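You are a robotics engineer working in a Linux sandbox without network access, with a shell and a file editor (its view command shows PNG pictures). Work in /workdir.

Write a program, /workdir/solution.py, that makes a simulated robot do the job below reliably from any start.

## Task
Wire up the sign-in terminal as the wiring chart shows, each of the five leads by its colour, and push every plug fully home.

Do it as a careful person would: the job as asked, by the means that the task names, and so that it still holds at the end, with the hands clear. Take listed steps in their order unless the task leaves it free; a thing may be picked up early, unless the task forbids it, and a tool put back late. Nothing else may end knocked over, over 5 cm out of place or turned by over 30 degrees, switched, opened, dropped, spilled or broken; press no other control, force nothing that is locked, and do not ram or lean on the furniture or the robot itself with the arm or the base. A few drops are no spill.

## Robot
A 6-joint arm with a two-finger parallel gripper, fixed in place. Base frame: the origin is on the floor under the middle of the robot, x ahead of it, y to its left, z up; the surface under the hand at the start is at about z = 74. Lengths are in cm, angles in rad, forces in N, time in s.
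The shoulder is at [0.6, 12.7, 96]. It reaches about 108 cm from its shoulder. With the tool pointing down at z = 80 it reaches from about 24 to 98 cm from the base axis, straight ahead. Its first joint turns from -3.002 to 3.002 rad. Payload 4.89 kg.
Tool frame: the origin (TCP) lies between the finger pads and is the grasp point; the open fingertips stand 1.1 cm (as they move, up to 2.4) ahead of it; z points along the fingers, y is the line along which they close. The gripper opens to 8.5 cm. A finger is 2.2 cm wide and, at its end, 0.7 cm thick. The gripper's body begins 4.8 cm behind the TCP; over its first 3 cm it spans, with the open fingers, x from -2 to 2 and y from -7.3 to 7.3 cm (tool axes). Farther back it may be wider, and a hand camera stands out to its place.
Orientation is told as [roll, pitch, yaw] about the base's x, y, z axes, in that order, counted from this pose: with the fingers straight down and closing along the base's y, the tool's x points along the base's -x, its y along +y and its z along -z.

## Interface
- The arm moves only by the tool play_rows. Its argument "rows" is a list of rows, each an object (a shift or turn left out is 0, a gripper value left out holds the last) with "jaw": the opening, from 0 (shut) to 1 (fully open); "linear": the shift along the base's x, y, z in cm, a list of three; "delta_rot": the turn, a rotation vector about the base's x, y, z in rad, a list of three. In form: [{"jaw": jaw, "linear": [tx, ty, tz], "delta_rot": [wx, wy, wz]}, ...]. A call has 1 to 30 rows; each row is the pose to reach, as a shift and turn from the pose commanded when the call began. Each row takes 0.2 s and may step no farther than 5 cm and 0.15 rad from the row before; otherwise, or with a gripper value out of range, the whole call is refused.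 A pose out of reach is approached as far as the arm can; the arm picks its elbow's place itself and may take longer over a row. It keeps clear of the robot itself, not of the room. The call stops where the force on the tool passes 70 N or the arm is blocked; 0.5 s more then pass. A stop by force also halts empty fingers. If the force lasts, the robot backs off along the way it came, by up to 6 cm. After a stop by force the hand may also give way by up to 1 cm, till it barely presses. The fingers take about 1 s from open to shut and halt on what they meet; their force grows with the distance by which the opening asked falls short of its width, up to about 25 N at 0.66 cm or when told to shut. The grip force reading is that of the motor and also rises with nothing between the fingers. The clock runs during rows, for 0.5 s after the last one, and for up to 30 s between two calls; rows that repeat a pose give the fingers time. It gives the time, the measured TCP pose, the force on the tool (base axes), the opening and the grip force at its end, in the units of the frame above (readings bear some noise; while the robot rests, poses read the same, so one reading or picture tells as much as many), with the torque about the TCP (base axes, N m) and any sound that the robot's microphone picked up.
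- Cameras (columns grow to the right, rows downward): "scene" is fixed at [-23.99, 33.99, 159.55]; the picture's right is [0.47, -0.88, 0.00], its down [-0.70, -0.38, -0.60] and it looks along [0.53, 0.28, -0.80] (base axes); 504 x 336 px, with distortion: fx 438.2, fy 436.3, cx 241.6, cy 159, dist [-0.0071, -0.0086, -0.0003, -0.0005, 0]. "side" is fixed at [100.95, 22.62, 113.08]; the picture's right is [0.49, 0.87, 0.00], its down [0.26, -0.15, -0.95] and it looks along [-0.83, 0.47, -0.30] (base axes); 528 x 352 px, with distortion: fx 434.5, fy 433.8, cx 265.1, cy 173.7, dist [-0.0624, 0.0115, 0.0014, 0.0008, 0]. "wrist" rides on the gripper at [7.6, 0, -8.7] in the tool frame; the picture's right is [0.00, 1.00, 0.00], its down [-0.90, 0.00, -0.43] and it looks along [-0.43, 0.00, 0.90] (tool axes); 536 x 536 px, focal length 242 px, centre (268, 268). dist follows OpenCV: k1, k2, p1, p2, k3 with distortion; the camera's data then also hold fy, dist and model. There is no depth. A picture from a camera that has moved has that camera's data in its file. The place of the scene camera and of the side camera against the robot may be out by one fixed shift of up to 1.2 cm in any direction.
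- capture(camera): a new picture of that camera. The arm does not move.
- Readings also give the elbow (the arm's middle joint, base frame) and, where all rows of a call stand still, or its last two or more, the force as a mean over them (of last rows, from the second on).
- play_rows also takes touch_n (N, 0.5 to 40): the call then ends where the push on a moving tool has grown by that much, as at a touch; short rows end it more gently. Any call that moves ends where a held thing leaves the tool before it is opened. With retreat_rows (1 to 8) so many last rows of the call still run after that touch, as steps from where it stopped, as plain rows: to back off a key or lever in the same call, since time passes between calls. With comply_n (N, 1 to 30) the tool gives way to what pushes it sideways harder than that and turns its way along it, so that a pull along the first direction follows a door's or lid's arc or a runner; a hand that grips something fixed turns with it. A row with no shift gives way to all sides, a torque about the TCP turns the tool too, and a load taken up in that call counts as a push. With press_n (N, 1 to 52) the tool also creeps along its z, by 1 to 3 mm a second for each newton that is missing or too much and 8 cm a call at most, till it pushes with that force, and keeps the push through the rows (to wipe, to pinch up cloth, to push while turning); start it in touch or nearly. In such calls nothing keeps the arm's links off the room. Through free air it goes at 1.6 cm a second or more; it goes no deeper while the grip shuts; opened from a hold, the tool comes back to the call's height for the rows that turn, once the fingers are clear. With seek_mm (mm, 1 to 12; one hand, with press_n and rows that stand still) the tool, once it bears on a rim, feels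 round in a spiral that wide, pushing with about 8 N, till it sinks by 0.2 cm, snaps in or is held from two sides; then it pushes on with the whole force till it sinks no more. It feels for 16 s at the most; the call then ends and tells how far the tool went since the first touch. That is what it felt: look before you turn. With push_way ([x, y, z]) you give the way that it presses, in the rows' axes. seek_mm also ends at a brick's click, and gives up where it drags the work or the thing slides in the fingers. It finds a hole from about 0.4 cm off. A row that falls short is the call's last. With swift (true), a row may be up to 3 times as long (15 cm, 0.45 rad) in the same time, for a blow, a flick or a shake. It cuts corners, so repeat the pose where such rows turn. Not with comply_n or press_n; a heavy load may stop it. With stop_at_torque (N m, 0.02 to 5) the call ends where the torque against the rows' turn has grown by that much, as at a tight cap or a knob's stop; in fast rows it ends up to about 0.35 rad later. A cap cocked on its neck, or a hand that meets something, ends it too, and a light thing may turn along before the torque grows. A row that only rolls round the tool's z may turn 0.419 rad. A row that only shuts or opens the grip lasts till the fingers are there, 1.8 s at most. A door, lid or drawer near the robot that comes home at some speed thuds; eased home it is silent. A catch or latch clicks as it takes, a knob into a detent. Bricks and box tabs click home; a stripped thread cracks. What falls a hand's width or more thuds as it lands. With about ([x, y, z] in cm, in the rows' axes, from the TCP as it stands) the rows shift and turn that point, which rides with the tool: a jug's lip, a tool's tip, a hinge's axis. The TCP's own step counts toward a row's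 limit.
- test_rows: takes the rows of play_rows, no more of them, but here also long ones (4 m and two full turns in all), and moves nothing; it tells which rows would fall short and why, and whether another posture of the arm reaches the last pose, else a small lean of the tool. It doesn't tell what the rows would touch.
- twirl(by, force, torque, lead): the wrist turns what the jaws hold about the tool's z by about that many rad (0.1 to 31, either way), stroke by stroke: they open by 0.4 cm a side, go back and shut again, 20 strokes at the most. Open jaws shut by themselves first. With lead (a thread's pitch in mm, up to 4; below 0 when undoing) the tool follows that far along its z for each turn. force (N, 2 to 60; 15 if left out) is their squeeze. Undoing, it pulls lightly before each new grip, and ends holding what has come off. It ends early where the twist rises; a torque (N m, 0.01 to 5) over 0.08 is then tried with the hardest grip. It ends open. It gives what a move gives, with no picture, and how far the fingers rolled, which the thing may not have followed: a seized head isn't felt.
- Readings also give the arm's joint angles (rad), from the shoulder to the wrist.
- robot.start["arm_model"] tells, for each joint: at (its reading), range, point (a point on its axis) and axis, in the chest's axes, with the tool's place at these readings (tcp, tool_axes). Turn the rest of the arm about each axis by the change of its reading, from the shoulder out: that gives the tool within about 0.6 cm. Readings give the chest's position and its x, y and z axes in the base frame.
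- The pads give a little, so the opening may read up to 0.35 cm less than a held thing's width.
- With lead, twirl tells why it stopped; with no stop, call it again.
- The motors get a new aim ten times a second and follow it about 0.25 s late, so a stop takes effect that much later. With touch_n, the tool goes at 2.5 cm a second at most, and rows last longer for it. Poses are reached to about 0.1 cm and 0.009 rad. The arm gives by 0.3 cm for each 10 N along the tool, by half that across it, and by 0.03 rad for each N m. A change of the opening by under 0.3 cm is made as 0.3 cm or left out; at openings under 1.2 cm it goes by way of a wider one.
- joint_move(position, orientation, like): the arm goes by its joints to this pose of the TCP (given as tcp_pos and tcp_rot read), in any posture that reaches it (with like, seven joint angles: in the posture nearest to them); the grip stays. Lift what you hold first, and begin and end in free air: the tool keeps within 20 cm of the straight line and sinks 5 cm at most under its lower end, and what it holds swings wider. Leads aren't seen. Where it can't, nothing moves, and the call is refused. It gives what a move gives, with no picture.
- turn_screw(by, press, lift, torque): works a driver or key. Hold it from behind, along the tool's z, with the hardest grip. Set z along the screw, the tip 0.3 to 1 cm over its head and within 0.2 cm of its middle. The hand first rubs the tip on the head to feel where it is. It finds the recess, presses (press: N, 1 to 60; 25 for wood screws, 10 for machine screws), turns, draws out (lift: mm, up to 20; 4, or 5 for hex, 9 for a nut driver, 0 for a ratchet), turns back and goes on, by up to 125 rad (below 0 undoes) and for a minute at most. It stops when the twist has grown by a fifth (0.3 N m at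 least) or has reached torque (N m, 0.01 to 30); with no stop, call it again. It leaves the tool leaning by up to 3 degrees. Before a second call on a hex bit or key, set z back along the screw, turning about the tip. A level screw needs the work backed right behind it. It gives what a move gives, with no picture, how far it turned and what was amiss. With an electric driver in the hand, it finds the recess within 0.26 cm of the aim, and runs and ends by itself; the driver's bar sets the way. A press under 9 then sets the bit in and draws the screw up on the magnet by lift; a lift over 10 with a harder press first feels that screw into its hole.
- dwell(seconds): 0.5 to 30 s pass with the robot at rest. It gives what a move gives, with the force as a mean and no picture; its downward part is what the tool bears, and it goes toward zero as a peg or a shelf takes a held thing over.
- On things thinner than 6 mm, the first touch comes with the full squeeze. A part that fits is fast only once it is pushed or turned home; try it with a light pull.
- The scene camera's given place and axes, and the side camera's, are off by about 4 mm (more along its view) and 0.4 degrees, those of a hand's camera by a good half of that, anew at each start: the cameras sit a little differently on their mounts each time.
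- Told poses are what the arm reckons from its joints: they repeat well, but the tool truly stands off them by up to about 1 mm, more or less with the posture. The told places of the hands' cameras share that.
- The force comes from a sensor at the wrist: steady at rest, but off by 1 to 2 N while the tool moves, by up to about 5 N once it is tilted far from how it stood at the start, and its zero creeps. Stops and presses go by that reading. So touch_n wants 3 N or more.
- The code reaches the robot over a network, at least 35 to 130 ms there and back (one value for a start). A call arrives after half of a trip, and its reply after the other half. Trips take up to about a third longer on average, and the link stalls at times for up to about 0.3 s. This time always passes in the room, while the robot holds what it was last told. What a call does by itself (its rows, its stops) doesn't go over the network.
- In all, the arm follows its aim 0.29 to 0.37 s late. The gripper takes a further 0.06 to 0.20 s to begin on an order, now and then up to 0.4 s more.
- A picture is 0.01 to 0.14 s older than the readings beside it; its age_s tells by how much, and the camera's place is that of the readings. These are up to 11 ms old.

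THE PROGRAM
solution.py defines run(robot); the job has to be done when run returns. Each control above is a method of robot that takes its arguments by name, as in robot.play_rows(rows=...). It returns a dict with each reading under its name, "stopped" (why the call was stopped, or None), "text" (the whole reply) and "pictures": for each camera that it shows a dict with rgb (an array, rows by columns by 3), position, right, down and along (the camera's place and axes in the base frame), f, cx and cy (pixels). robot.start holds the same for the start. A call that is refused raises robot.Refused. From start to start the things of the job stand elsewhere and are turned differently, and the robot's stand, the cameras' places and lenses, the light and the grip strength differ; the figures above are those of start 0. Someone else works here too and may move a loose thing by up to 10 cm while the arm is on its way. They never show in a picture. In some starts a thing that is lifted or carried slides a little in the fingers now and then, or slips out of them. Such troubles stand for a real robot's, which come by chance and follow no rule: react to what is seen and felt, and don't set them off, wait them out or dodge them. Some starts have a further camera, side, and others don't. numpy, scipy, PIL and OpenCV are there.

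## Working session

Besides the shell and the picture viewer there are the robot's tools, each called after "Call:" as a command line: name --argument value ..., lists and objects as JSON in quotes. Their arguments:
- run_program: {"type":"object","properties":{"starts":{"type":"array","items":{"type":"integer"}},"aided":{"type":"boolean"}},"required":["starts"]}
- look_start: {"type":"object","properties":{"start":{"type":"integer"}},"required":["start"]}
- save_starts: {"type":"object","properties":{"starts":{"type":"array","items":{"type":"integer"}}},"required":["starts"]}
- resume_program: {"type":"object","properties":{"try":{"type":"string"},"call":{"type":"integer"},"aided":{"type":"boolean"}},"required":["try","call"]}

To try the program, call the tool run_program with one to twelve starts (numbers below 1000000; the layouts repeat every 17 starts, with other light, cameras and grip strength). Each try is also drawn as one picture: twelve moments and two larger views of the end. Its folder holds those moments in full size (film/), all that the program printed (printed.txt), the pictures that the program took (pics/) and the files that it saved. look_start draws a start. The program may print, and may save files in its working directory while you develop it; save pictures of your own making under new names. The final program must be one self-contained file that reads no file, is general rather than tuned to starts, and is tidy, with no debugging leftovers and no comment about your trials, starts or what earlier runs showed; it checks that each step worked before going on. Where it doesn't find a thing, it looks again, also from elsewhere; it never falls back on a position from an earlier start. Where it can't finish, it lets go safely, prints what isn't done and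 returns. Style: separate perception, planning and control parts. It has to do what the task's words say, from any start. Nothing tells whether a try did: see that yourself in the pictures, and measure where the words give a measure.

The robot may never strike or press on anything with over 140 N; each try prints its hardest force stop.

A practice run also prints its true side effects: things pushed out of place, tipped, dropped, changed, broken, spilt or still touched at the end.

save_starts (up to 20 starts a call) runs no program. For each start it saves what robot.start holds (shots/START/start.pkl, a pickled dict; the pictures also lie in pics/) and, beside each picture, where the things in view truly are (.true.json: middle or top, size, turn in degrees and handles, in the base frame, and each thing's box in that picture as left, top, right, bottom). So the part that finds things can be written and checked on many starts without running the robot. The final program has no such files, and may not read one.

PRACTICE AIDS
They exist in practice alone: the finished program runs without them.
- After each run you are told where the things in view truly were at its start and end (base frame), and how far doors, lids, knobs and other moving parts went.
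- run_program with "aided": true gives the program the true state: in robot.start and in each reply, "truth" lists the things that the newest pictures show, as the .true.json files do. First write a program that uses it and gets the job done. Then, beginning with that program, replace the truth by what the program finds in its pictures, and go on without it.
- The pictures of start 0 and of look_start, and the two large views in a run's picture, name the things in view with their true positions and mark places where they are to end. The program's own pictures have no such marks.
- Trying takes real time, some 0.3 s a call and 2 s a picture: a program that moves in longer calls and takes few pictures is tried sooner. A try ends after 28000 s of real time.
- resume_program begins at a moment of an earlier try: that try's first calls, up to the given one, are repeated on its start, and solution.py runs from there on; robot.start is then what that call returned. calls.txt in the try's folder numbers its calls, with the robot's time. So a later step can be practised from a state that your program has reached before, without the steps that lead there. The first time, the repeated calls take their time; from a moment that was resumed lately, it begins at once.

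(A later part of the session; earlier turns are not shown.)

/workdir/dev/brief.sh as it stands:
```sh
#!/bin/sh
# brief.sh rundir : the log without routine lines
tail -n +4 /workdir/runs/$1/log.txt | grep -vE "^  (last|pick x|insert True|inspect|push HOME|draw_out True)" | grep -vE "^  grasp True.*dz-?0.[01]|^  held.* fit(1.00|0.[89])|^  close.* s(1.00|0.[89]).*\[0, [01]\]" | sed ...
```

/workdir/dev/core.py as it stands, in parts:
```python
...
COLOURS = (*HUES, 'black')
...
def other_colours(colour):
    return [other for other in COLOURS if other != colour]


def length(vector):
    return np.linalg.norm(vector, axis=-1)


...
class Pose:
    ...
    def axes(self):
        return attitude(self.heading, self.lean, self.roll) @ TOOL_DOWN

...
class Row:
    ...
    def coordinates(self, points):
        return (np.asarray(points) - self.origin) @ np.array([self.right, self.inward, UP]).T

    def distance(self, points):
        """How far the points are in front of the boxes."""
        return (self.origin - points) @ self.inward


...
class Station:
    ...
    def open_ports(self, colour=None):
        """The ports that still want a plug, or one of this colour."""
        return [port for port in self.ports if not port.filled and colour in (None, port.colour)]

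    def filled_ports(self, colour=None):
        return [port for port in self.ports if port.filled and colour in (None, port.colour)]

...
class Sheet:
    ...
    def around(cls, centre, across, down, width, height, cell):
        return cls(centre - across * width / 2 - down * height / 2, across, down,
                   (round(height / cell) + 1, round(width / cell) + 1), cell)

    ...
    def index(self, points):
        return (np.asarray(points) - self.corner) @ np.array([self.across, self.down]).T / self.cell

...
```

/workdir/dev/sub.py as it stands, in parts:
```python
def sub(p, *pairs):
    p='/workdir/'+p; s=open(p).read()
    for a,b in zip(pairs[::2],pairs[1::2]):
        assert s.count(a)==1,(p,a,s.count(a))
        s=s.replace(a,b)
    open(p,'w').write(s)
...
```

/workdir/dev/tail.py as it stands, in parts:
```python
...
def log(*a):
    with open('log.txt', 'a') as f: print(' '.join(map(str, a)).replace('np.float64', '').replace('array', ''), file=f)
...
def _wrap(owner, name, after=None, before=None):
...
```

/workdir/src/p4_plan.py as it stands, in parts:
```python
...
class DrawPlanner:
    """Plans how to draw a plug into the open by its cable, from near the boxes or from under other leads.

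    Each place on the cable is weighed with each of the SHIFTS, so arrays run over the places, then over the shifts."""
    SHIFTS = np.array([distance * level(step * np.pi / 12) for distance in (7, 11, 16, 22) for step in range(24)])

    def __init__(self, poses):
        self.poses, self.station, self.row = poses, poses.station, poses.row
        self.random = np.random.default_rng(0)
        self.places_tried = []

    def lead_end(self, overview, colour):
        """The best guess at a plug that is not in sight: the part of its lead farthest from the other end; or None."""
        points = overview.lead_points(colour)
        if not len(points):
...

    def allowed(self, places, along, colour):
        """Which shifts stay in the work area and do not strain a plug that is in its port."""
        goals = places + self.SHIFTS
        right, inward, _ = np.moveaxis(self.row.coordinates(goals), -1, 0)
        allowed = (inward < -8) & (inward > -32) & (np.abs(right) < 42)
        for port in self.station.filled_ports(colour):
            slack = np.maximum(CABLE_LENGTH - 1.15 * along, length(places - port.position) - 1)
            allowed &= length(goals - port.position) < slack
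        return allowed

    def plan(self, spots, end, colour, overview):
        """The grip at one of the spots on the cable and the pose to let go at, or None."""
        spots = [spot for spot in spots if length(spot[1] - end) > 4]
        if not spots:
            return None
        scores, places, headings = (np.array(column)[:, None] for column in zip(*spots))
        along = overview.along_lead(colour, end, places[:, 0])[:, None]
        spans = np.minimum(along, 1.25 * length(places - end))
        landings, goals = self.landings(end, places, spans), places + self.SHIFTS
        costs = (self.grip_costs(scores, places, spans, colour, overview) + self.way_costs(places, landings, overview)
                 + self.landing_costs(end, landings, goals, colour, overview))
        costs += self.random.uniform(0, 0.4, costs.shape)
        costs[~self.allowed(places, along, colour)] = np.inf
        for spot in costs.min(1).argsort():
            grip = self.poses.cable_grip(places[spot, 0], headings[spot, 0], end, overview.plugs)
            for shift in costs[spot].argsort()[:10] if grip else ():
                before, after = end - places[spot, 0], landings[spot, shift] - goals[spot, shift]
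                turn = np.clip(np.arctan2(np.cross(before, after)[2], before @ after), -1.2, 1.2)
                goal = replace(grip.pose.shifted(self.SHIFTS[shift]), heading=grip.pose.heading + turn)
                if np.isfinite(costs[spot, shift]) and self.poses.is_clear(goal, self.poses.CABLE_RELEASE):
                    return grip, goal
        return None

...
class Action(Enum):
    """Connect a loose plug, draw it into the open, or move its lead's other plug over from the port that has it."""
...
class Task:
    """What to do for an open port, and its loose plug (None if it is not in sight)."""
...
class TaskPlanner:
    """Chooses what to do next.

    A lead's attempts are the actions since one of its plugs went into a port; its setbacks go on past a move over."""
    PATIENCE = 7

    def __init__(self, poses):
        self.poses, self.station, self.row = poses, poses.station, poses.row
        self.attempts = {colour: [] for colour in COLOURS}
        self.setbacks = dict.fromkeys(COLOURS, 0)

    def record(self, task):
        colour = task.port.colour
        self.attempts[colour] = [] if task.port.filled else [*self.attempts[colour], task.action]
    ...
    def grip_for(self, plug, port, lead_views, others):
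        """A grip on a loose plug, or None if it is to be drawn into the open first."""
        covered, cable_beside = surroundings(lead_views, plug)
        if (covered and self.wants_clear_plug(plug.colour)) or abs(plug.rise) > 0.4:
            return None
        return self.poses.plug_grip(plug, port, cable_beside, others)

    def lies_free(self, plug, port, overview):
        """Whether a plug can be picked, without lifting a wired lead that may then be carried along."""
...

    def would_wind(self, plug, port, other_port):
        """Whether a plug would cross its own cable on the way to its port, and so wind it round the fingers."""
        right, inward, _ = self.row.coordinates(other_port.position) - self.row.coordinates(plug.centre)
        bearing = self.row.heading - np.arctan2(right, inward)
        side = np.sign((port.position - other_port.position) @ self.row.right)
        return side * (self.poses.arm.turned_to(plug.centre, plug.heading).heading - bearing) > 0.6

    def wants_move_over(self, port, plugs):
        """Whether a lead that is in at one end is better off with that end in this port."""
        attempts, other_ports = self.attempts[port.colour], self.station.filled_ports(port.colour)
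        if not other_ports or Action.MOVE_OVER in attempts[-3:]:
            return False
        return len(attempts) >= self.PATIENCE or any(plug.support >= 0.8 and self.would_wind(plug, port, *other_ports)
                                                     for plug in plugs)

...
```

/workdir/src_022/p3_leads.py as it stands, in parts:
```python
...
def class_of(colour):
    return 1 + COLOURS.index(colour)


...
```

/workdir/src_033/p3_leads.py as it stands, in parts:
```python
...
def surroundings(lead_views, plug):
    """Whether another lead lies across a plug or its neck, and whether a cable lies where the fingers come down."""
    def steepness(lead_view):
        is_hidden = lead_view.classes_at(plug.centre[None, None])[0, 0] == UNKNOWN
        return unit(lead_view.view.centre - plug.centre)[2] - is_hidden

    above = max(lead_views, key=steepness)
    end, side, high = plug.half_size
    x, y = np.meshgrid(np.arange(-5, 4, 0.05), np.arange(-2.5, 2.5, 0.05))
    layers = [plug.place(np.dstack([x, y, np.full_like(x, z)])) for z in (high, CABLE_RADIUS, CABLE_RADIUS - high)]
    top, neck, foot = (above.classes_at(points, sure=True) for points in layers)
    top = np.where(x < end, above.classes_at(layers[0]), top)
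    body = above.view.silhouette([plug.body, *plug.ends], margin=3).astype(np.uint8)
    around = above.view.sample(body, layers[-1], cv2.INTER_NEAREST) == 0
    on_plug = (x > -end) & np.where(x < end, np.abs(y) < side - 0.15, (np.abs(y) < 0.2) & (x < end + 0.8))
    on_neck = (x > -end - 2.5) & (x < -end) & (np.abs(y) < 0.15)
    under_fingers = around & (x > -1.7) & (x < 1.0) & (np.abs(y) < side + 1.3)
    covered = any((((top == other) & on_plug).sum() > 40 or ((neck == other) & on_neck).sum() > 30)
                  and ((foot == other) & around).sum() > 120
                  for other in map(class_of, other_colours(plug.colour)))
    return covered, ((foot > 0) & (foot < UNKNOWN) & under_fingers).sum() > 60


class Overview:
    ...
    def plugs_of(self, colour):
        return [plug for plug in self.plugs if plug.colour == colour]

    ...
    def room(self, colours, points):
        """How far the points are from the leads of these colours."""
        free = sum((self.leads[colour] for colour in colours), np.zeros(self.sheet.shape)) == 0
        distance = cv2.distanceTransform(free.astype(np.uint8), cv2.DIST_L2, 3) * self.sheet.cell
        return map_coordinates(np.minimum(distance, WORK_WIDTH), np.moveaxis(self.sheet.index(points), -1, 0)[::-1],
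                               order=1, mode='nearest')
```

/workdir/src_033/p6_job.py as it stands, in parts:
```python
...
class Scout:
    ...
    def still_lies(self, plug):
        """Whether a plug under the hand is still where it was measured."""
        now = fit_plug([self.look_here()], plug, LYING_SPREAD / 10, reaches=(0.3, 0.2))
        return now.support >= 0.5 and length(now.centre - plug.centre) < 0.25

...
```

```bash
cd /workdir && cat dev/tail.py && cat dev/t42.py && cat build.sh && cat dev/sum.sh && ls && cat src/p5_control.py
```

```text
# ---- dev tail
import pickle as _pickle, time as _time
np.set_printoptions(precision=2, suppress=True, linewidth=200)
def log(*a):
    with open('log.txt', 'a') as f: print(' '.join(map(str, a)).replace('np.float64', '').replace('array', ''), file=f)
_N = [0]
_TRUTH = [None]
def _look(self):
    r = self.robot.capture(camera='wrist')
    v = View(r['pictures']['wrist'], self.mount, self.pose, self.opening)
    _TRUTH[0] = r.get('truth'); v.number = _N[0]
    shot = dict(v.shot); shot['png'] = cv2.imencode('.png', shot.pop('rgb'))[1]
    p = self.pose
    _pickle.dump(dict(shot=shot, mount=self.mount, tool=(p.position, p.heading, p.lean, p.roll), opening=self.opening, truth=r.get('truth')), open('v%03d.pkl' % _N[0], 'wb'))
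    _N[0] += 1
    return v
Hand.look = _look
_move = Hand.move
def _logged_move(self, target, *a, **k):
    ok = _move(self, target, *a, **k)
    if not ok and not ('touch_n' in k and k['touch_n'] < 5):
        log('   move short', _t(), target.position, round(target.heading, 2), 'at', self.pose.position, round(self.pose.heading, 2), (self.reading['stopped'] or '')[:80], [l for l in self.reading['text'].split('\n') if 'reach' in l], self.reading['wrist_force'])
    return ok
Hand.move = _logged_move
class _Spy:
    def __init__(self, robot): self._r = robot
    def __getattr__(self, n): return getattr(self._r, n)
    def play_rows(self, **k):
        r = self._r.play_rows(**k)
        if r['stopped'] and 'limit' in r['stopped']: log('   STOP t%.0f' % r['time_s'], r['stopped'][:80], k['rows'][-1].keys())
        for l in r['text'].split('\n'):
            if l.startswith('heard') and 'snap' not in l: log('   t%.0f' % r['time_s'], l[:100])
        return r
_hand_init = Hand.__init__
Hand.__init__ = lambda s, robot: _hand_init(s, _Spy(robot))
_KIND = dict(blue=KINDS[0], red=KINDS[0], yellow=KINDS[1], green=KINDS[2], black=KINDS[3])
_JOB = [None]
def _true(p):
    best = None
    for t in _TRUTH[0] or []:
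        if t['name'] == p.colour + ' plug':
            h = np.radians(t['yaw'] + 90); c = np.array(t['centre']) + level(h) * (BOOT_LENGTH - _KIND[p.colour].tip) / 2
            if best is None or np.linalg.norm(c - p.centre) < best[0]: best = (np.linalg.norm(c - p.centre), c, h, t)
    if best is None: return ''
    return 'err %s h%.0f tilt %s z%s' % ((p.centre - best[1]) @ p.axes, np.degrees(nearest_turn(p.heading - best[2], 0)), best[3].get('tilt'), best[3]['foot_top_z'])
def _desc(p):
    if p is None: return 'None'
    return '%s %s h%.0f r%.0f roll%.0f s%.2f' % (p.colour, _JOB[0].row.coordinates(p.centre).round(1), np.degrees(p.heading), np.degrees(p.rise), np.degrees(np.arcsin(p.axes[2, 1])), p.support) + ' SIDE' * p.on_side
def _held(h):
    return 'None' if h is None else 'x%.2f z%.2f lean%.1f s%.2f' % (h.centre[0], h.centre[2], np.degrees(np.arctan2(h.axes[2, 0], -h.axes[0, 0])), h.support)
def _wrap(owner, name, after=None, before=None):
    f = getattr(owner, name) if owner else globals()[name]
    def g(*a, **k):
        if before: before(*a, **k)
        r = f(*a, **k)
        if after: after(r, *a, **k)
        return r
    if owner: setattr(owner, name, g)
    else: globals()[name] = g
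def _t(): return 't%.0f v%d' % (_JOB[0].hand.reading['time_s'], _N[0])
_wrap(Scout, '__init__', lambda r, s, *a: _JOB.__setitem__(0, s))
_wrap(None, 'calibrate_mount', lambda r, v: log('mount', None if r is None else list(r.round(4))))
_wrap(None, 'read_wiring', lambda r, *a: log('wiring', r and ' '.join(c for _, c, _ in sorted(r, key=lambda l: TERMINAL_LABELS.index(l[0]))), r and all(TERMINAL_LABELS.index(a) == DEVICE_NAMES.index(b) for a, _, b in r)))
def _st(r, *a):
    log('station', r and (r.row.origin, round(np.degrees(r.row.heading), 2), [(round(float(r.row.coordinates(p.position)[0]), 2), KINDS.index(p.kind), round(float(p.box_height), 1)) for p in r.ports]))
    if r: _pickle.dump((r.row.origin, r.row.heading, [(p.name, p.position, KINDS.index(p.kind), p.box_height, p.colour) for p in r.ports]), open('station.pkl', 'wb'))
_wrap(None, 'find_station', _st)
_wrap(TaskPlanner, 'next_task', lambda r, s, o: log('TASK', _t(), r.port.name, {'DRAW': 'DRAW', 'CONNECT': 'connect', 'MOVE_OVER': 'MOVE'}[r.action.name], _desc(r.plug), 'seen', len(o.plugs), 'of', sum(not p.filled for p in s.station.ports), 'setbacks', len(s.attempts[r.port.colour])))
_IN = [None]
def _fit(r, lvs, guess, spread, **k):
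    if 'reaches' in k: log('  last', ((r.centre - guess.centre) @ guess.axes), 's%.2f' % r.support)
    elif spread is SEATED_SPREAD: log('  inspect', r.colour, r.on_side, (r.centre - guess.centre) @ guess.axes, 's%.2f' % r.support, 'h%.1f' % np.degrees(r.heading - guess.heading), _true(r))
    elif spread is HELD_SPREAD: _IN.append('fit%.2f ' % r.support + _true(r) + ' rise %.0f' % np.degrees(r.rise))
_wrap(None, 'fit_plug', _fit)
_wrap(None, 'fit_lying_plug', lambda r, lvs, g: log('  close', _desc(r), _true(r), 'cov/beside', [int(x) for x in surroundings(lvs, r)]))
_wrap(Hand, 'grasp', lambda r, s, g: log('  grasp', r, 'lean%.2f roll%.2f open%.1f' % (g.pose.lean, g.pose.roll, g.opening), 'dz%.2f' % (s.pose.position - g.pose.position)[2], 'w', s.opening, s.reading['finger_force']))
_wrap(Fitter, 'take', lambda r, *a: log('  pick', _held(r)))
_wrap(None, 'fit_held_plug', lambda r, lv, h, l: log('  held', _t(), _held(r), _IN[-1], 'y%.2f roll%.0f' % (r.centre[1], -np.degrees(np.arcsin(r.axes[2, 1]))), 'w', lv.view.opening))
_wrap(None, 'carries_other_lead', lambda r, *a: r and log('  CARRIES other lead'))
_wrap(Fitter, 'insert', lambda r, s, home, *a: log('  insert', r))
_P = []
def _nudged(r, h, shift):
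    _P.append('%.2f/%.0f%s' % ((h.pose.to_base(_IN[0][0].front) - _IN[0][1].front) @ _JOB[0].row.inward, -np.array(h.reading['wrist_force']) @ _JOB[0].row.inward, '*' if h.heard_snap else ''))
_wrap(Hand, 'nudge', _nudged)
def _pushed(r, h, held, seated, f):
    p = held.in_base(h.pose)
    log('  push', r.name, (p.front - seated.front)[[0, 2]], 'r%.0f' % np.degrees(p.rise), ' '.join(x for x in _P if not x.endswith(('/0', '/-0', '/1', '/-1')))); _P.clear()
_wrap(Hand, 'push', _pushed, lambda h, held, seated, f: _IN.__setitem__(0, (held, seated)))
_wrap(DrawPlanner, 'plan', lambda r, s, spots, end, c, o: log('  drawplan', len(spots), 'end', s.row.coordinates(end).round(1), r and (s.row.coordinates(r[0].pose.position).round(1), round(r[0].pose.heading, 2), s.row.coordinates(r[1].position).round(1), round(r[1].heading, 2))))
_wrap(PosePlanner, 'resting_pose', lambda r, *a: log('  lay_down roll', r.roll, _JOB[0].row.coordinates(r.position).round(1), round(r.heading, 2)))
_wrap(Hand, 'put_back', lambda r, *a: log('  put_back', r))
_wrap(Hand, 'set_down', lambda r, *a: log('  set_down', __import__('traceback').format_exc()))
_wrap(Fitter, 'replug', lambda r, s, p, src, port: log('  reseat', bool(p), src.name, src.filled, port.name, port.filled))
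_wrap(Scout, 'still_lies', lambda r, *a: r or log('  moved away'))
_wrap(None, 'run', lambda r, robot: log('END', _t(), 'cpu%.0f' % _time.process_time(), [p.name for p in _JOB[0].station.open_ports()] if _JOB[0].station else None))
from lib import *
import re
from multiprocessing import Pool
def covering(lead_views, plug):
    out=[]
    for c in other_colours(plug.colour):
        keep=core.other_colours; core.other_colours=lambda _:[c]
        if core.surroundings(lead_views,plug)[0]: out.append(c)
        core.other_colours=keep
    return out
def history(d):
    L=open(d+'/log.txt').read().split('\n'); filled=set(); out=[]; cur=None
    for l in L:
        m=re.match(r'TASK t\d+ v(\d+) (.*) (DRAW|connect|MOVE) (\w+)(?: \[(.*?)\])?',l)
        if m: cur=m.group(2); out.append(dict(v=int(m.group(1)),port=cur,act=m.group(3),colour=m.group(4),pos=m.group(5) and np.array(m.group(5).split(),float),filled=set(filled),ok=False,grasp=True))
        if l.startswith('  insert True') and out and out[-1]['act']=='connect' and not out[-1]['ok']: filled.add(cur); out[-1]['ok']=True
        if l.startswith('  grasp False') and out: out[-1]['grasp']=False
        m=re.match(r'  reseat \w+ (.*) (True|False) (.*) (True|False)',l)
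        if m:
            for n,f in ((m.group(1),m.group(2)),(m.group(3),m.group(4))): (filled.add if f=='True' else filled.discard)(n)
    return out
def views(d,v):
    n=4 if abs(station_of(d).row.coordinates(lv(d,v-1).centre)[1])>27 and abs(station_of(d).row.coordinates(lv(d,v-2).centre)[1])>27 else 2
    return [lv(d,i) for i in range(v-n,v)]
def work(d):
    cv2.setNumThreads(1)
    H=history(d); res=[]
    for i,t in enumerate(H[:45]):
        if t['act']!='DRAW' or t['pos'] is None: continue
        st=station_of(d,t['filled']); ov=Overview([LeadView(v,st) for v in views(d,t['v'])],st)
        ps=ov.plugs_of(t['colour'])
        if not ps: continue
        p=min(ps,key=lambda p:length(st.row.coordinates(p.centre)-t['pos']))
        port=[q for q in st.ports if q.name==t['port']][0]
        P=PosePlanner(ARM,st); cov=covering(ov.lead_views,p); beside=surroundings(ov.lead_views,p)[1]
        loose=[c for c in cov if st.open_ports(c)]; wired=[c for c in cov if not st.open_ports(c)]
        g0=P.plug_grip(p,port,beside,[]); g1=g0 and P.plug_grip(p,port,beside,ov.plugs_but(p))
        why='loose' if loose else 'wired' if wired else 'rise' if abs(p.rise)>.4 else 'boxes' if not g0 else 'plugs' if not g1 else 'behind'
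        nxt=next((u for u in H[i+1:] if u['port']==t['port']),None)
        res.append((os.path.basename(d),t['v'],t['colour'],why,bool(g0),nxt and nxt['act'],t['grasp'],len(st.filled_ports(t['colour'])),[len(st.filled_ports(c)) for c in loose]))
    return res
ARM=Arm(pickle.load(open('/workdir/shots/1/start.pkl','rb')))
if __name__=='__main__':
    ds=[d for n in ('032','033','040') for d in sorted(glob.glob(f'/workdir/runs/{n}_*')) if os.path.exists(d+'/station.pkl')]
    R=sum(Pool(4).map(work,ds,1),[]); pickle.dump(R,open('draws.pkl','wb'))
    from collections import Counter
    for why in ('loose','wired','rise','boxes','plugs','behind'):
        for anch in (0,1):
            r=[x for x in R if x[3]==why and x[7]==anch and x[6]]
            print(why,'anchored',anch,len(r),Counter(x[5] for x in r))
    print('grasp fail',sum(not x[6] for x in R),len(R))
#!/bin/sh
# ./build.sh dev [extra]  -> solution.py with logging tail ; ./build.sh -> clean
cd /workdir
cat src/p*.py > solution.py
if [ "$1" = dev ]; then cat dev/tail.py $2 >> solution.py; fi
python -m py_compile solution.py && wc -l solution.py
#!/bin/sh
for d in /workdir/runs/$1_start*; do l=$d/log.txt; [ -f $l ] && echo "${d##*start} tasks $(grep -c ^TASK $l) draws $(grep -c '^TASK.*DRAW' $l) rim $(grep -c 'push ON_RIM' $l) jam $(grep -c 'push JAM' $l) failed $(grep -c 'push FAILED' $l) heard $(grep -c 'heard' $l) reseat $(grep -c reseat $l) carries $(grep -c CARRIES $l) putback $(grep -c put_back $l) stop $(grep -c STOP $l) $(tail -1 $l | cut -c1-40)"; done
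__pycache__
build.sh
dev
pics
runs
shots
solution.py
src
src_022
src_025
src_026
src_033
start0
v

# ======================================================================================================================
# Control
# ======================================================================================================================

class Push(Enum):
    HOME, ON_RIM, JAMMED, FAILED = range(4)


class Hand:
    """The gripper with its camera. Every move starts from the measured pose, so that errors do not add up."""
    ROWS_PER_CALL = 20
    TRAVEL_HEIGHT = 11.5
    GIVE = 0.018  # cm for each N across the tool
    PUSH_STEP, OVERSHOOT = 0.12, 0.7
    LIGHT_FORCE, HOME_FORCE, JAM_MARGIN = 6.5, 16.0, 13.0

    def __init__(self, robot):
        self.robot, self.reading = robot, robot.start
        self.mount, self.table = np.zeros(6), ROUGH_TABLE_HEIGHT

    @property
    def pose(self):
        return Pose.of(self.reading)

    @property
    def opening(self):
        return self.reading['gripper_width']

    @property
    def holds_something(self):
        return self.opening > 0.05 and self.reading['finger_force'] > 5

    @property
    def heard_snap(self):
        return any(line.startswith('heard') and 'snap' in line for line in self.reading['text'].splitlines())

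    def holds(self, plug):
        return abs(self.opening - plug.width) < 0.1

    def look(self):
        return View(self.robot.capture(camera='wrist')['pictures']['wrist'], self.mount, self.pose, self.opening)

    def move(self, target, step=4.0, turn=0.13, opening=None, **options):
        """Go straight to a pose, by at most `step` and `turn` a row. Tells whether the tool got there."""
        start = self.pose
        swing = length([target.heading - start.heading, target.lean - start.lean, target.roll - start.roll])
        count = int(max(length(target.position - start.position) / step, swing / turn)) + 1
        poses = [start.towards(target, min(number / count, 1)) for number in range(1, count + 2)]
        jaw = {} if opening is None else {'jaw': opening / FULL_OPENING}
        for chunk in np.array_split(poses, len(poses) // self.ROWS_PER_CALL + 1):
            base = self.pose
            rows = [{'linear': (pose.position - base.position).tolist(),
                     'delta_rot': Rotation.from_matrix(pose.axes @ base.axes.T).as_rotvec().tolist(), **jaw}
                    for pose in chunk]
            self.reading = self.robot.play_rows(rows=rows, **options)
            if self.reading['stopped'] or length(self.pose.position - chunk[-1].position) > 0.7:
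                return False
        return abs(self.pose.heading - target.heading) < 0.05

    def shift(self, shift, **options):
        return self.move(self.pose.shifted(shift), **options)

    def travel(self, target, opening=None):
        """Go to a pose by a way that is clear of the boxes and the leads. Tells whether the tool got there."""
        def headroom(pose):
            return max(self.table + self.TRAVEL_HEIGHT - pose.position[2], 0)

        return ((headroom(self.pose) < 1 or self.shift(headroom(self.pose) * UP, step=3))
                and self.move(target.shifted(headroom(target) * UP), opening=opening)
                and (headroom(target) < 0.1 or self.move(target, step=2)))

    def feel_towards(self, target):
        """Go slowly to a pose, or until the tool touches something."""
        self.move(target, step=0.4, touch_n=4)

    def draw_towards(self, target, step=1.0):
        """Go to a pose with a lead in the fingers. Tells whether the tool got there without the lead catching."""
        return self.move(target, step=step, turn=0.1, touch_n=6)

    def set_opening(self, *openings):
        """Take the fingers through these openings to the last one. Tells whether no force stopped that."""
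        rows = [{'jaw': opening / FULL_OPENING} for opening in (*openings, openings[-1], openings[-1])]
        self.reading = self.robot.play_rows(rows=rows)
        return not self.reading['stopped']

    def shut(self):
        """Shut the fingers slowly, so that they do not ride up hard on a cable. Tells whether they hold something."""
        return self.set_opening(*np.arange(self.opening - 0.35, 0.9, -0.35), 0) and self.holds_something

    def hover_over(self, grip):
        return self.travel(grip.pose.shifted(HOVER_HEIGHT * UP), grip.opening)

    def grasp(self, grip):
        """Come down on a grip from above it and shut the fingers. Tells whether they got there and hold something."""
        if not self.move(grip.pose.shifted(1.5 * UP), step=2):
            return False
        self.feel_towards(grip.pose)
        return self.pose.position[2] < grip.pose.position[2] + 0.22 and self.shut()

    def let_go(self, opening=None):
        """Open the fingers a little and draw them back along themselves; on the way they go to `opening`."""
        self.set_opening(np.clip(self.opening + 0.9, 1.6, FULL_OPENING))
        self.shift(-5 * self.pose.axes[:, 2], step=1.5, opening=opening)

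    def put_back(self, grip):
        """Take a lead that has caught on something back to where it was picked, and let go."""
        self.move(grip.pose.shifted((self.pose.position - grip.pose.position) * UP), step=1, turn=0.1)
        self.feel_towards(grip.pose.shifted(0.2 * UP))
        self.let_go()

    def set_down(self):
        """Lower whatever the fingers hold until it touches, and let go."""
        if self.holds_something:
            self.feel_towards(self.pose.shifted((self.table - self.pose.position[2]) * UP))
            self.let_go()

    def nudge(self, shift):
        """Shift the aim a little, also against a load."""
        self.reading = self.robot.play_rows(rows=[{'linear': shift.tolist()}] * 2)

    def push(self, held, seated, rim_force):
        """Push the held plug straight on to its seat in small steps, and ease off again. Tells how that ended.

        A socket gives way as the force grows and ends with a snap; its rim does not give at all."""
        direction = seated.axes[:, 0]
        at_rest, outcome = self.reading['wrist_force'] @ direction, None
        light_depth, snapped = -np.inf, False
        while outcome is None:
            self.nudge(self.PUSH_STEP * direction)
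            depth = (self.pose.to_base(held.front) - seated.front) @ direction
            force = at_rest - self.reading['wrist_force'] @ direction
            tip_outside = depth < -0.72 * held.kind.tip
            snapped = snapped or self.heard_snap
            light_depth = depth if force < self.LIGHT_FORCE else light_depth
            if snapped:
                outcome = Push.HOME if force > self.HOME_FORCE or depth > self.OVERSHOOT else None
            elif depth > self.OVERSHOOT or self.reading['stopped']:
                outcome = Push.FAILED
            elif force > rim_force and depth - light_depth < 0.09 and tip_outside:
                outcome = Push.ON_RIM
            elif force > rim_force + self.JAM_MARGIN:
                outcome = Push.ON_RIM if tip_outside else Push.JAMMED
        self.nudge(-self.GIVE * force * direction)
        return outcome
```

```bash
cd /workdir && cp -r src src_040 && dev/brief.sh 040_start150 170 | tail -70; echo; dev/brief.sh 040_start154 120 | tail -90
```

```text
TASK t1277 v177 BADGE PRINTER MOVE None seen 1 of 3 sb0
 t1296 heard: pop
 reseat True PRINTER False BADGE PRINTER True
TASK t1364 v184 PRINTER connect blue [-25.2 -37.6 0.6] h-5 r1 s1.00 seen 1 of 3 sb0
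 move short t1369 v184 [13.86 28.16 87.55] 1.57 at [18.68 29.41 88.51] 1.57 ["out of reach, approached as far as the arm can: row 13 row 13: the arm would meet the robot'
TASK t1444 v194 CHIME DRAW None seen 0 of 2 sb7
TASK t1456 v198 CHIME DRAW None seen 0 of 2 sb8
TASK t1468 v202 CHIME DRAW None seen 0 of 2 sb9
TASK t1480 v206 CHIME DRAW None seen 0 of 2 sb10
TASK t1492 v210 CHIME DRAW None seen 0 of 2 sb11
TASK t1504 v214 CHIME DRAW None seen 0 of 2 sb12
TASK t1516 v218 CHIME DRAW None seen 0 of 2 sb13
TASK t1529 v222 CHIME DRAW None seen 0 of 2 sb14
TASK t1541 v226 CHIME DRAW None seen 0 of 2 sb15
TASK t1552 v230 CHIME DRAW None seen 0 of 2 sb16
TASK t1564 v234 CHIME DRAW None seen 0 of 2 sb17
TASK t1576 v238 CHIME DRAW None seen 0 of 2 sb18
TASK t1588 v242 CHIME DRAW None seen 0 of 2 sb19
TASK t1600 v246 CHIME DRAW None seen 0 of 2 sb20
TASK t1611 v250 CHIME DRAW None seen 0 of 2 sb21
TASK t1623 v254 CHIME DRAW None seen 0 of 2 sb22
TASK t1635 v258 CHIME DRAW None seen 0 of 2 sb23
TASK t1647 v262 CHIME DRAW None seen 0 of 2 sb24
TASK t1658 v266 CHIME DRAW None seen 0 of 2 sb25
TASK t1670 v270 CHIME DRAW None seen 0 of 2 sb26
TASK t1682 v274 CHIME DRAW None seen 0 of 2 sb27
TASK t1694 v278 CHIME DRAW None seen 0 of 2 sb28
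TASK t1707 v282 CHIME DRAW None seen 0 of 2 sb29
TASK t1720 v286 CHIME DRAW None seen 0 of 2 sb30
TASK t1732 v290 CHIME DRAW None seen 0 of 2 sb31
TASK t1744 v294 CHIME DRAW None seen 0 of 2 sb32
TASK t1756 v298 CHIME DRAW None seen 0 of 2 sb33
TASK t1768 v302 CHIME DRAW None seen 0 of 2 sb34
TASK t1780 v306 CHIME DRAW None seen 0 of 2 sb35
TASK t1792 v310 CHIME DRAW None seen 0 of 2 sb36
TASK t1804 v314 CHIME DRAW None seen 0 of 2 sb37
TASK t1816 v318 CHIME DRAW None seen 0 of 2 sb38
TASK t1828 v322 CHIME DRAW None seen 0 of 2 sb39
TASK t1840 v326 CHIME DRAW None seen 0 of 2 sb40
TASK t1852 v330 CHIME DRAW None seen 0 of 2 sb41
TASK t1864 v334 CHIME DRAW None seen 0 of 2 sb42
TASK t1875 v338 CHIME DRAW None seen 0 of 2 sb43
TASK t1887 v342 CHIME DRAW None seen 0 of 2 sb44
TASK t1898 v346 CHIME DRAW None seen 0 of 2 sb45
TASK t1910 v350 CHIME DRAW None seen 0 of 2 sb46
TASK t1921 v354 CHIME DRAW None seen 0 of 2 sb47
TASK t1933 v358 CHIME DRAW None seen 0 of 2 sb48
TASK t1945 v362 CHIME DRAW None seen 0 of 2 sb49
TASK t1956 v366 CHIME DRAW None seen 0 of 2 sb50
TASK t1968 v370 CHIME DRAW None seen 0 of 2 sb51
TASK t1980 v374 CHIME DRAW None seen 0 of 2 sb52
TASK t1992 v378 CHIME DRAW None seen 0 of 2 sb53
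TASK t2003 v382 CHIME DRAW None seen 0 of 2 sb54
TASK t2015 v386 CHIME DRAW None seen 0 of 2 sb55
TASK t2026 v390 CHIME DRAW None seen 0 of 2 sb56
TASK t2038 v394 CHIME DRAW None seen 0 of 2 sb57
TASK t2050 v398 CHIME DRAW None seen 0 of 2 sb58
TASK t2062 v402 CHIME DRAW None seen 0 of 2 sb59
TASK t2073 v406 CHIME DRAW None seen 0 of 2 sb60
TASK t2085 v410 CHIME DRAW None seen 0 of 2 sb61
TASK t2096 v414 CHIME DRAW None seen 0 of 2 sb62
 set_down Traceback most recent call last:
 File "solution.py", line 1824, in run
 Fitterhand, arm, scout.wire_up
 ~~~~~~~~~~~~~~~~~~~~~~~~~~~~~~~~^^
 File "solution.py", line 1668, in wire_up
 raise JobError'too many attempts'
<run_path>.JobError: too many attempts

END t2100 v414 cpu301 ['CHIME', 'DOOR CHIME']

TASK t643 v80 CHIME DRAW green [-18.5 -21.9 0.7] h-165 r-1 s0.91 seen 8 of 8 sb0
 drawplan 3 end [-18.5 -21.9 0.7] [-10.8, -20. , 2.5], 3.32, [ 3.1, -28. , 2.5], 2.67
TASK t692 v85 CHIME connect green [ -6. -27.1 0.6] h149 r2 s0.82 seen 8 of 8 sb1
TASK t764 v93 NETWORK BOX connect yellow [ 26.7 -16.3 0.6] h9 r0 s1.00 seen 7 of 7 sb0
TASK t840 v103 NET connect yellow [-11.6 -13. 0.5] h165 r-2 s1.00 seen 5 of 6 sb0
 push JAMMED [ 0.01 -0.13] r-1 -0.82/3 -0.82/4 -0.70/5 -0.55/4 -0.46/4 -0.44/9 -0.41/11 -0.38/12 -0.32/16 -0.28/19 -0.23
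TASK t944 v111 BADGE PRINTER connect blue [-17.1 -27. 0.6] h-70 r0 s1.00 seen 5 of 5 sb0
TASK t1017 v119 PRINTER DRAW blue [ 5.8 -15.8 0.5] h-6 r-1 s0.90 seen 4 of 4 sb0
 drawplan 9 end [ 5.8 -15.8 0.5] [ -8.7, -12.8, 2.5], -0.52, [-27.7, -23.8, 2.5], 0.02
 move short t1044 v122 [ 3.45 43.21 77.96] 0.02 at [15.15 50.02 78.07] -0.31  10: the force on the tool changed by as mu
 put_back None
TASK t1062 v124 PRINTER DRAW blue [ 5.6 -15.4 0.6] h-5 r-2 s0.89 seen 4 of 4 sb1
 drawplan 20 end [ 5.6 -15.4 0.6] [ -2.6, -14.5, 2.5], -0.17, [-10.4, -22.3, 2.5], 0.45
TASK t1102 v129 PRINTER connect blue [ -3.2 -19.2 0.8] h27 r1 s0.99 seen 4 of 4 sb2
TASK t1167 v137 CARD READER connect red [ -1.5 -25. 0.6] h145 r-0 s0.86 seen 3 of 3 sb0
TASK t1238 v145 READER connect red [ 14.4 -23.3 0.6] h-10 r-0 s1.00 seen 2 of 2 sb0
TASK t1311 v153 POWER PACK MOVE None seen 1 of 1 sb7
 t1330 heard: pop
 move short t1336 v155 [40.67 37.48 81.21] 1.57 at [40.7 49.36 80.23] 1.57  13: the force on the tool changed by as much
 move short t1346 v155 [66.37 55.44 81.23] 1.57 at [61.63 54.52 81.04] 1.57  10: the force on the tool changed by as muc
 t1351 heard: pop
 reseat True POWER False POWER PACK True
TASK t1385 v158 POWER MOVE None seen 1 of 1 sb0
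 t1403 heard: pop
 reseat True POWER PACK False POWER True
TASK t1466 v163 POWER PACK DRAW black [ 3.9 -17.1 0.7] h-110 r0 s1.00 seen 1 of 1 sb0
 drawplan 17 end [ 3.9 -17.1 0.7] [ 5.4, -12.9, 2.5], -1.92, [ -8.4, -20.9, 2.5], -0.72
 move short t1495 v166 [22.78 46.09 77.96] -0.72 at [30.07 50.53 78.01] -1.33  9: TOUCH [] [1.1, 3.8, 0.1]
 put_back None
TASK t1515 v168 POWER PACK DRAW black [ 3.9 -17. 0.6] h-108 r1 s1.00 seen 1 of 1 sb1
 drawplan 20 end [ 3.9 -17. 0.6] [ 6.2, -10.9, 2.5], 0.87, [ 14.2, -24.7, 2.5], -0.33
TASK t1557 v173 POWER PACK MOVE None seen 1 of 1 sb2
 t1575 heard: pop
 reseat True POWER False POWER PACK True
TASK t1639 v178 POWER MOVE None seen 1 of 1 sb0
 t1657 heard: pop
 reseat True POWER PACK False POWER True
TASK t1720 v183 POWER PACK MOVE None seen 1 of 1 sb0
 t1737 heard: pop
 held t1763 v186 x-0.43 z2.44 lean20.7 s0.76 fit0.76 rise -2 y-0.05 w 1.4
 reseat True POWER False POWER PACK True
TASK t1801 v188 POWER MOVE None seen 1 of 1 sb0
 t1819 heard: pop
 reseat True POWER PACK False POWER True
TASK t1882 v193 POWER PACK DRAW black [ 11.5 -16.8 0.7] h163 r-1 s0.58 seen 1 of 1 sb0
 drawplan 21 end [ 11.5 -16.8 0.7] [ 17. , -15.3, 2.5], 0.7, [ 24. , -15.3, 2.5], 0.52
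TASK t1919 v198 POWER PACK MOVE None seen 1 of 1 sb1
 t1936 heard: pop
 held t1962 v201 x-0.33 z2.47 lean18.8 s0.00 fit0.65 rise -1 y-0.00 w 1.4
 reseat True POWER False POWER PACK True
TASK t2000 v203 POWER MOVE None seen 1 of 1 sb0
 t2018 heard: pop
 reseat True POWER PACK False POWER True
TASK t2081 v208 POWER PACK MOVE None seen 1 of 1 sb0
 t2099 heard: pop
 reseat True POWER False POWER PACK True
TASK t2163 v213 POWER DRAW black [ 29. -15.9 0.6] h19 r-1 s0.48 seen 1 of 1 sb0
 drawplan 9 end [ 29. -15.9 0.6] [ 35. , -10.1, 3.8], -1.92, [41.8, -8.3, 3.8], -2.19
 move short t2191 v216 [72.97 58.72 79.26] -2.19 at [70.09 58.17 79.16] -2.08  6: TOUCH [] [-2.8, 2.8, -0.6]
 put_back None
TASK t2211 v218 POWER DRAW black [ 30.9 -16. 0.6] h-172 r1 s0.94 seen 1 of 1 sb1
 drawplan 31 end [ 30.9 -16. 0.6] [ 26.1, -14.2, 2.5], -0.52, [ 15.1, -14.2, 2.5], -0.22
 move short t2239 v221 [46.34 52.78 77.96] -0.22 at [47.68 52.81 77.97] -0.25  11: the force on the tool changed by as m
 put_back None
TASK t2257 v223 POWER MOVE None seen 1 of 1 sb2
 t2275 heard: pop
 reseat True POWER PACK False POWER True
TASK t2338 v228 POWER PACK MOVE None seen 1 of 1 sb0
 t2355 heard: pop
 reseat True POWER False POWER PACK True
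TASK t2419 v233 POWER DRAW black [ 15.3 -18.2 0.5] h171 r0 s1.00 seen 1 of 1 sb0
 drawplan 30 end [ 15.3 -18.2 0.5] [ 29. , -17.4, 2.5], 2.97, [36.8, -9.6, 2.5], 3.31
TASK t2460 v238 POWER DRAW black [ 19.2 -17.2 0.6] h-175 r-0 s1.00 seen 1 of 1 sb1
 drawplan 24 end [ 19.2 -17.2 0.6] [ 33.5, -13.6, 2.5], 2.62, [ 39.6, -10.1, 2.5], 2.71
TASK t2498 v243 POWER MOVE None seen 1 of 1 sb2
 t2517 heard: pop
 reseat True POWER PACK False POWER True
TASK t2580 v248 POWER PACK DRAW black [ 23.9 -19.7 0.6] h-135 r-0 s0.96 seen 1 of 1 sb0
 drawplan 31 end [ 23.9 -19.7 0.6] [ 27.6, -12. , 2.5], -1.22, [ 18.1, -17.5, 2.5], -0.02
TASK t2624 v253 POWER PACK DRAW black [ 26.3 -21.2 0.5] h-28 r-1 s0.96 seen 1 of 1 sb1
 drawplan 34 end [ 26.3 -21.2 0.5] [ 19.9, -18.1, 2.5], -0.17, [ 6.1, -26.1, 2.5], 0.62
 grasp False lean0.00 roll0.00 dz0.34 w 1.56 0.1
TASK t2654 v258 POWER PACK connect black [ 26.4 -21.1 0.6] h-27 r0 s1.00 seen 1 of 1 sb2
 reseat False NET False NET False
TASK t2751 v278 NET DRAW yellow [ 13.1 -14.2 0.6] h159 r-0 s0.93 seen 1 of 1 sb0
 drawplan 22 end [ 13.1 -14.2 0.6] [ 19.9, -14.4, 2.5], 3.32, [ 26.7, -16.2, 2.5], 3.18
TASK t2791 v283 NET DRAW yellow [ 16.8 -13.9 0.6] h147 r-1 s0.96 seen 1 of 1 sb1
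 drawplan 18 end [ 16.8 -13.9 0.6] [ 22.8, -15.8, 2.5], 3.14, [ 26.3, -21.8, 2.5], 2.67
TASK t2829 v288 NET connect yellow [ 21.8 -17.3 0.6] h114 r-1 s0.98 seen 1 of 1 sb2
END t2917 v304 cpu205 []
```

```bash
cd /workdir/dev && cat > e50.py <<'EOF'
from sub import *
P3,P4,P6='/workdir/src/p3_leads.py','/workdir/src/p4_plan.py','/workdir/src/p6_job.py'
sub(P3,'''    """Whether another lead lies across a plug or its neck, and whether a cable lies where the fingers come down."""
''','''    """The other leads that lie across a plug or its neck, and whether a cable lies where the fingers come down."""
''','''    covered = any((((top == other) & on_plug).sum() > 40 or ((neck == other) & on_neck).sum() > 30)
                  and ((foot == other) & around).sum() > 120
                  for other in map(class_of, other_colours(plug.colour)))
    return covered, ((foot''','''    covering = [colour for colour in other_colours(plug.colour)
                if (on_plug[top == class_of(colour)].sum() > 40 or on_neck[neck == class_of(colour)].sum() > 30)
                and around[foot == class_of(colour)].sum() > 120]
    return covering, ((foot''')
sub(P6,'return now.support >= 0.5 and','return now.support >= 0.35 and')
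sub(P4,'''        covered, cable_beside = surroundings(lead_views, plug)
        if (covered and self''','''        covering, cable_beside = surroundings(lead_views, plug)
        if (covering and self''')
sub(P4,'''    def allowed(self, places, along, colour):
''','''    def keeps_on_table(self, overview, colour):
        """Which shifts take no loose end of a lead toward the table's edge, should its stiff cable push it along."""
        def overhang(points):
            right, inward, _ = np.moveaxis(self.row.coordinates(points), -1, 0)
            return np.maximum(-inward - self.SAFE_DEPTH, 0) + np.maximum(np.abs(right) - self.SAFE_WIDTH / 2, 0)

        ends = [plug.centre for plug in overview.plugs_of(colour)]
        if len(ends) < len(self.station.open_ports(colour)):
            ends.append(self.lead_end(overview, colour))
        return np.all([overhang(end + self.SHIFTS) <= overhang(end) for end in ends if end is not None], axis=0)

    def allowed(self, places, along, colour):
''','''for distance in (7, 11, 16, 22) for step in range(24)])
''','''for distance in (7, 11, 16, 22) for step in range(24)])
    SAFE_WIDTH, SAFE_DEPTH = 104.0, 40.0
''','''        costs[~self.allowed(places, along, colour)] = np.inf
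''','''        costs[~(self.allowed(places, along, colour) & self.keeps_on_table(overview, colour))] = np.inf
''')
s=open(P4).read()
i=s.index('    def wants_move_over(')
s=s[:i]+'''    def priority(self, colour, plugs):
        """A lead near the table's edge comes first, then a begun one, then the one nearest the boxes, before others
        hang over it. The less, the sooner."""
        if self.station.filled_ports(colour):
            return -10
        distances = [self.row.distance(plug.centre) for plug in plugs] or [20]
        return -20 if max(distances) > self.NEAR_EDGE else np.mean(distances)

    def options(self, colour, overview):
        """The tasks that are open for a lead, each with its cost. What has been tried in vain has to wait."""
        ports, attempts = self.station.open_ports(colour), self.attempts[colour]
        plugs = sorted(overview.plugs_of(colour), key=lambda plug: plug.centre @ self.row.right)
        fresh = self.priority(colour, plugs) + 40 * (self.setbacks[colour] // (2 * self.PATIENCE))
        again = fresh + 5 * max(len(attempts) - 2, 0)
        if len(ports) == 1 and Action.MOVE_OVER not in attempts[-3:]:
            if any(plug.support >= 0.8 and self.would_wind(plug, *ports) for plug in plugs):
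                yield fresh - 5, Task(Action.MOVE_OVER, *ports, None)
            if len(attempts) >= self.PATIENCE:
                yield again - 5, Task(Action.MOVE_OVER, *ports, None)
        if len(plugs) < len(ports):
            yield again + 10, Task(Action.DRAW, ports[0], None)
            if plugs and plugs[0].axes[:, 0] @ self.row.right > 0:
                ports.reverse()
        for plug, port in zip(plugs, ports):
            if self.lies_free(plug, port, overview):
                other_ends = [other.centre for other in plugs if other is not plug]
                stretch = length(other_ends[0] - port.position) if other_ends else 36
                cost = (again if Action.CONNECT in attempts else fresh) + 0.5 * max(32 - stretch, 0) - 0.02 * stretch
                yield cost, Task(Action.CONNECT, port, plug)
            else:
                yield again + (-2 if self.row.distance(plug.centre) < 5.5 else 3), Task(Action.DRAW, port, plug)

    def leads_in_the_way(self, task, overview):
        """The leads that lie on the plugs that a task needs, or close by one that several draws have not freed."""
        colour = task.port.colour
        if task.action is not Action.DRAW or not task.plug:
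            return [other for plug in overview.plugs_of(colour) for other in surroundings(overview.lead_views, plug)[0]]
        close_by = [other for other in other_colours(colour) if overview.room([other], task.plug.centre[None]) < 2]
        return surroundings(overview.lead_views, task.plug)[0] or close_by * (len(self.attempts[colour]) >= 3)

    def next_task(self, overview):
        """The cheapest task; but a loose lead that is in its way is wired first, as long as that goes well."""
        options = (option for colour in COLOURS for option in self.options(colour, overview))
        tasks = [task for _, task in sorted(options, key=lambda option: option[0])]
        first = [colour for colour in self.leads_in_the_way(tasks[0], overview) if self.setbacks[colour] < 4]
        return next((task for task in tasks if task.port.colour in first), tasks[0])
'''
open(P4,'w').write(s)
sub(P4,'''    PATIENCE = 7
''','''    PATIENCE, NEAR_EDGE = 7, 36.0
''','''    def would_wind(self, plug, port, other_port):
        """Whether a plug would cross its own cable on the way to its port, and so wind it round the fingers."""
''','''    def would_wind(self, plug, port):
        """Whether a plug would cross its own cable on the way to its port, and so wind it round the fingers."""
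        other_port, = self.station.filled_ports(port.colour)
''')
sub('/workdir/dev/tail.py',"[int(x) for x in surroundings(lvs, r)]","[int(bool(x)) for x in surroundings(lvs, r)]")
sub('/workdir/dev/tail.py',"_IN = [None]\n","_wrap(TaskPlanner, 'leads_in_the_way', lambda r, s, t, o: r and log('  first choice', t.port.name, t.action.name, 'in the way', r))\n_IN = [None]\n")
EOF
python e50.py && cd .. && ./build.sh dev && cat dev/lib.py | head -40 && awk 'length>120' src/*.py
```

```text
Traceback (most recent call last):
  File "/workdir/dev/e50.py", line 3, in <module>
    sub(P3,'''    """Whether another lead lies across a plug or its neck, and whether a cable lies where the fingers come down."""
    ~~~^^^^^^^^^^^^^^^^^^^^^^^^^^^^^^^^^^^^^^^^^^^^^^^^^^^^^^^^^^^^^^^^^^^^^^^^^^^^^^^^^^^^^^^^^^^^^^^^^^^^^^^^^^^^^^^^^^^^^^^^^^^
  File "/workdir/dev/sub.py", line 3, in sub
    p='/workdir/'+p; s=open(p).read()
                       ~~~~^^^
FileNotFoundError: [Errno 2] No such file or directory: '/workdir//workdir/src/p3_leads.py'
```

```bash
cd /workdir/dev && cat sub.py && sed -i "s#^P3,P4,P6=.*#P3,P4,P6='src/p3_leads.py','src/p4_plan.py','src/p6_job.py'#; s#sub('/workdir/dev/tail.py'#sub('dev/tail.py'#; s#open(P4#open('/workdir/'+P4#" e50.py && python e50.py && cd .. && ./build.sh dev && cat dev/lib.py | head -50 && awk 'length>120' src/*.py
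```

```text
def sub(p, *pairs):
    p='/workdir/'+p; s=open(p).read()
    for a,b in zip(pairs[::2],pairs[1::2]):
        assert s.count(a)==1,(p,a,s.count(a))
        s=s.replace(a,b)
    open(p,'w').write(s)
def between(p, a, b, new):
    p='/workdir/'+p; s=open(p).read()
    assert s.count(a)==1,(a,s.count(a)); i=s.index(a); j=s.index(b,i+1) if b else len(s)
    open(p,'w').write(s[:i]+new+s[j:])
1951 solution.py
import glob, os
_src=''.join(open(f).read() for f in sorted(glob.glob('/workdir/src/p*.py')))
open('/workdir/dev/core.py','w').write(_src)
from core import *
import core, pickle, json, sys, time
np.set_printoptions(precision=2,suppress=True,linewidth=170)
def save(n,im): cv2.imwrite('/workdir/v/'+n+'.png',np.ascontiguousarray(im[:,:,::-1]) if im.ndim==3 else im)
def toolpose(shot):
    M=np.array([shot['right'],shot['down'],shot['along']]).T
    N=np.array([[0,1,0],[-.9026,0,-.4305],[-.4305,0,.9026]]).T
    R=M@N.T; h,p,r=Rotation.from_matrix(R@TOOL_DOWN).as_euler('ZYX')
    return Pose(shot['position']-R@np.array([7.56,0,-8.7]),h,-p,r)
def pv(f,mount=np.zeros(6),opening=8.5):
    s=pickle.load(open(f,'rb'))['pictures']['wrist']; return View(s,mount,toolpose(s),opening)
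def grid(ims,n):
    h=max(i.shape[0] for i in ims); w=max(i.shape[1] for i in ims)
    ims=[np.pad(i if i.ndim==3 else np.dstack([i]*3),((0,h-i.shape[0]),(0,w-i.shape[1]),(0,0))) for i in ims]
    ims+=[ims[0]*0]*(-len(ims)%n)
    return np.vstack([np.hstack(ims[i:i+n]) for i in range(0,len(ims),n)])
def rundir(n,s): return glob.glob(f'/workdir/runs/*_start{s}')and [d for d in sorted(glob.glob(f'/workdir/runs/*_start{s}')) if n is None or int(os.path.basename(d)[:3])==n][-1]
def lv(d,i,mount=None):
    r=pickle.load(open(f'{d}/v{i:03d}.pkl','rb')); s=r['shot']; s['rgb']=cv2.imdecode(s['png'],1)
    v=View(s,r['mount'] if mount is None else mount,Pose(*r['tool']),r['opening']); v.truth=r['truth']; return v
FACE=[77,67,67,67,72,67,67,72,67,67,77,67,77,67,67,67,77]
CX=[26,31,36,36,41,36,36,41,31,46,36,36,31,36,46,41,36]
OFF={'BADGE PRINTER':-31.5,'CARD READER':-19.5,'PRINTER':-9.55,'READER':-4.75,'CHIME':0.05,'NET':4.85,'POWER':9.65,'DOOR CHIME':18.34,'NETWORK BOX':26.84,'POWER PACK':35.34}
WIRING=list(zip(TERMINAL_LABELS,('blue','red','green','yellow','black'),DEVICE_NAMES))
KIND=dict(blue=KINDS[0],red=KINDS[0],yellow=KINDS[1],green=KINDS[2],black=KINDS[3])
def true_station(s,filled=()):
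    row=Row(np.array([CX[s%17],FACE[s%17],74.]),np.pi/2)
    return Station(row,[Port(n,row.point(OFF[n],0,3),KIND[c],7.5 if 'BADGE' in n else 6,c,n in filled) for l,c,d in WIRING for n in (l,d)])
def true_plugs(T):
    out=[]
    for t in T:
        if t['name'].endswith(' plug'):
            c=t['name'].split()[0]; h=np.radians(t['yaw']+90); k=KIND[c]
            out.append(Plug(c,k,np.array(t['centre'])+level(h)*(BOOT_LENGTH-k.tip)/2,attitude(h,0,0)))
    return out
PAL=np.array([[255,255,255],[255,0,0],[230,200,0],[0,200,0],[0,0,255],[0,0,0],[190,190,220]],np.uint8)
def drawplug(view,p,half=40,k=5,img=None):
    c=view.project(p.centre).round().astype(int); im=np.pad(view.rgb if img is None else img,((200,200),(200,200),(0,0)))
    c=np.clip(c,-100,636); im=im[c[1]+200-half:c[1]+200+half,c[0]+200-half:c[0]+200+half]
    im=cv2.resize(im,None,fx=k,fy=k,interpolation=cv2.INTER_CUBIC)
    for part in [p.body,p.ends[0]]:
        q=(view.project(part)-c+half+.5)*k-.5
        cv2.polylines(im,[cv2.convexHull((q*16).astype(np.int32))],True,(255,0,255),1,cv2.LINE_AA,4)
    return im
def station_of(d,filled=()):
    o,h,ps=pickle.load(open(d+'/station.pkl','rb'))
    return Station(Row(o,h),[Port(n,p,KINDS[k],bh,c,n in filled) for n,p,k,bh,c in sorted(ps,key=lambda p:p[1][0])])
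```

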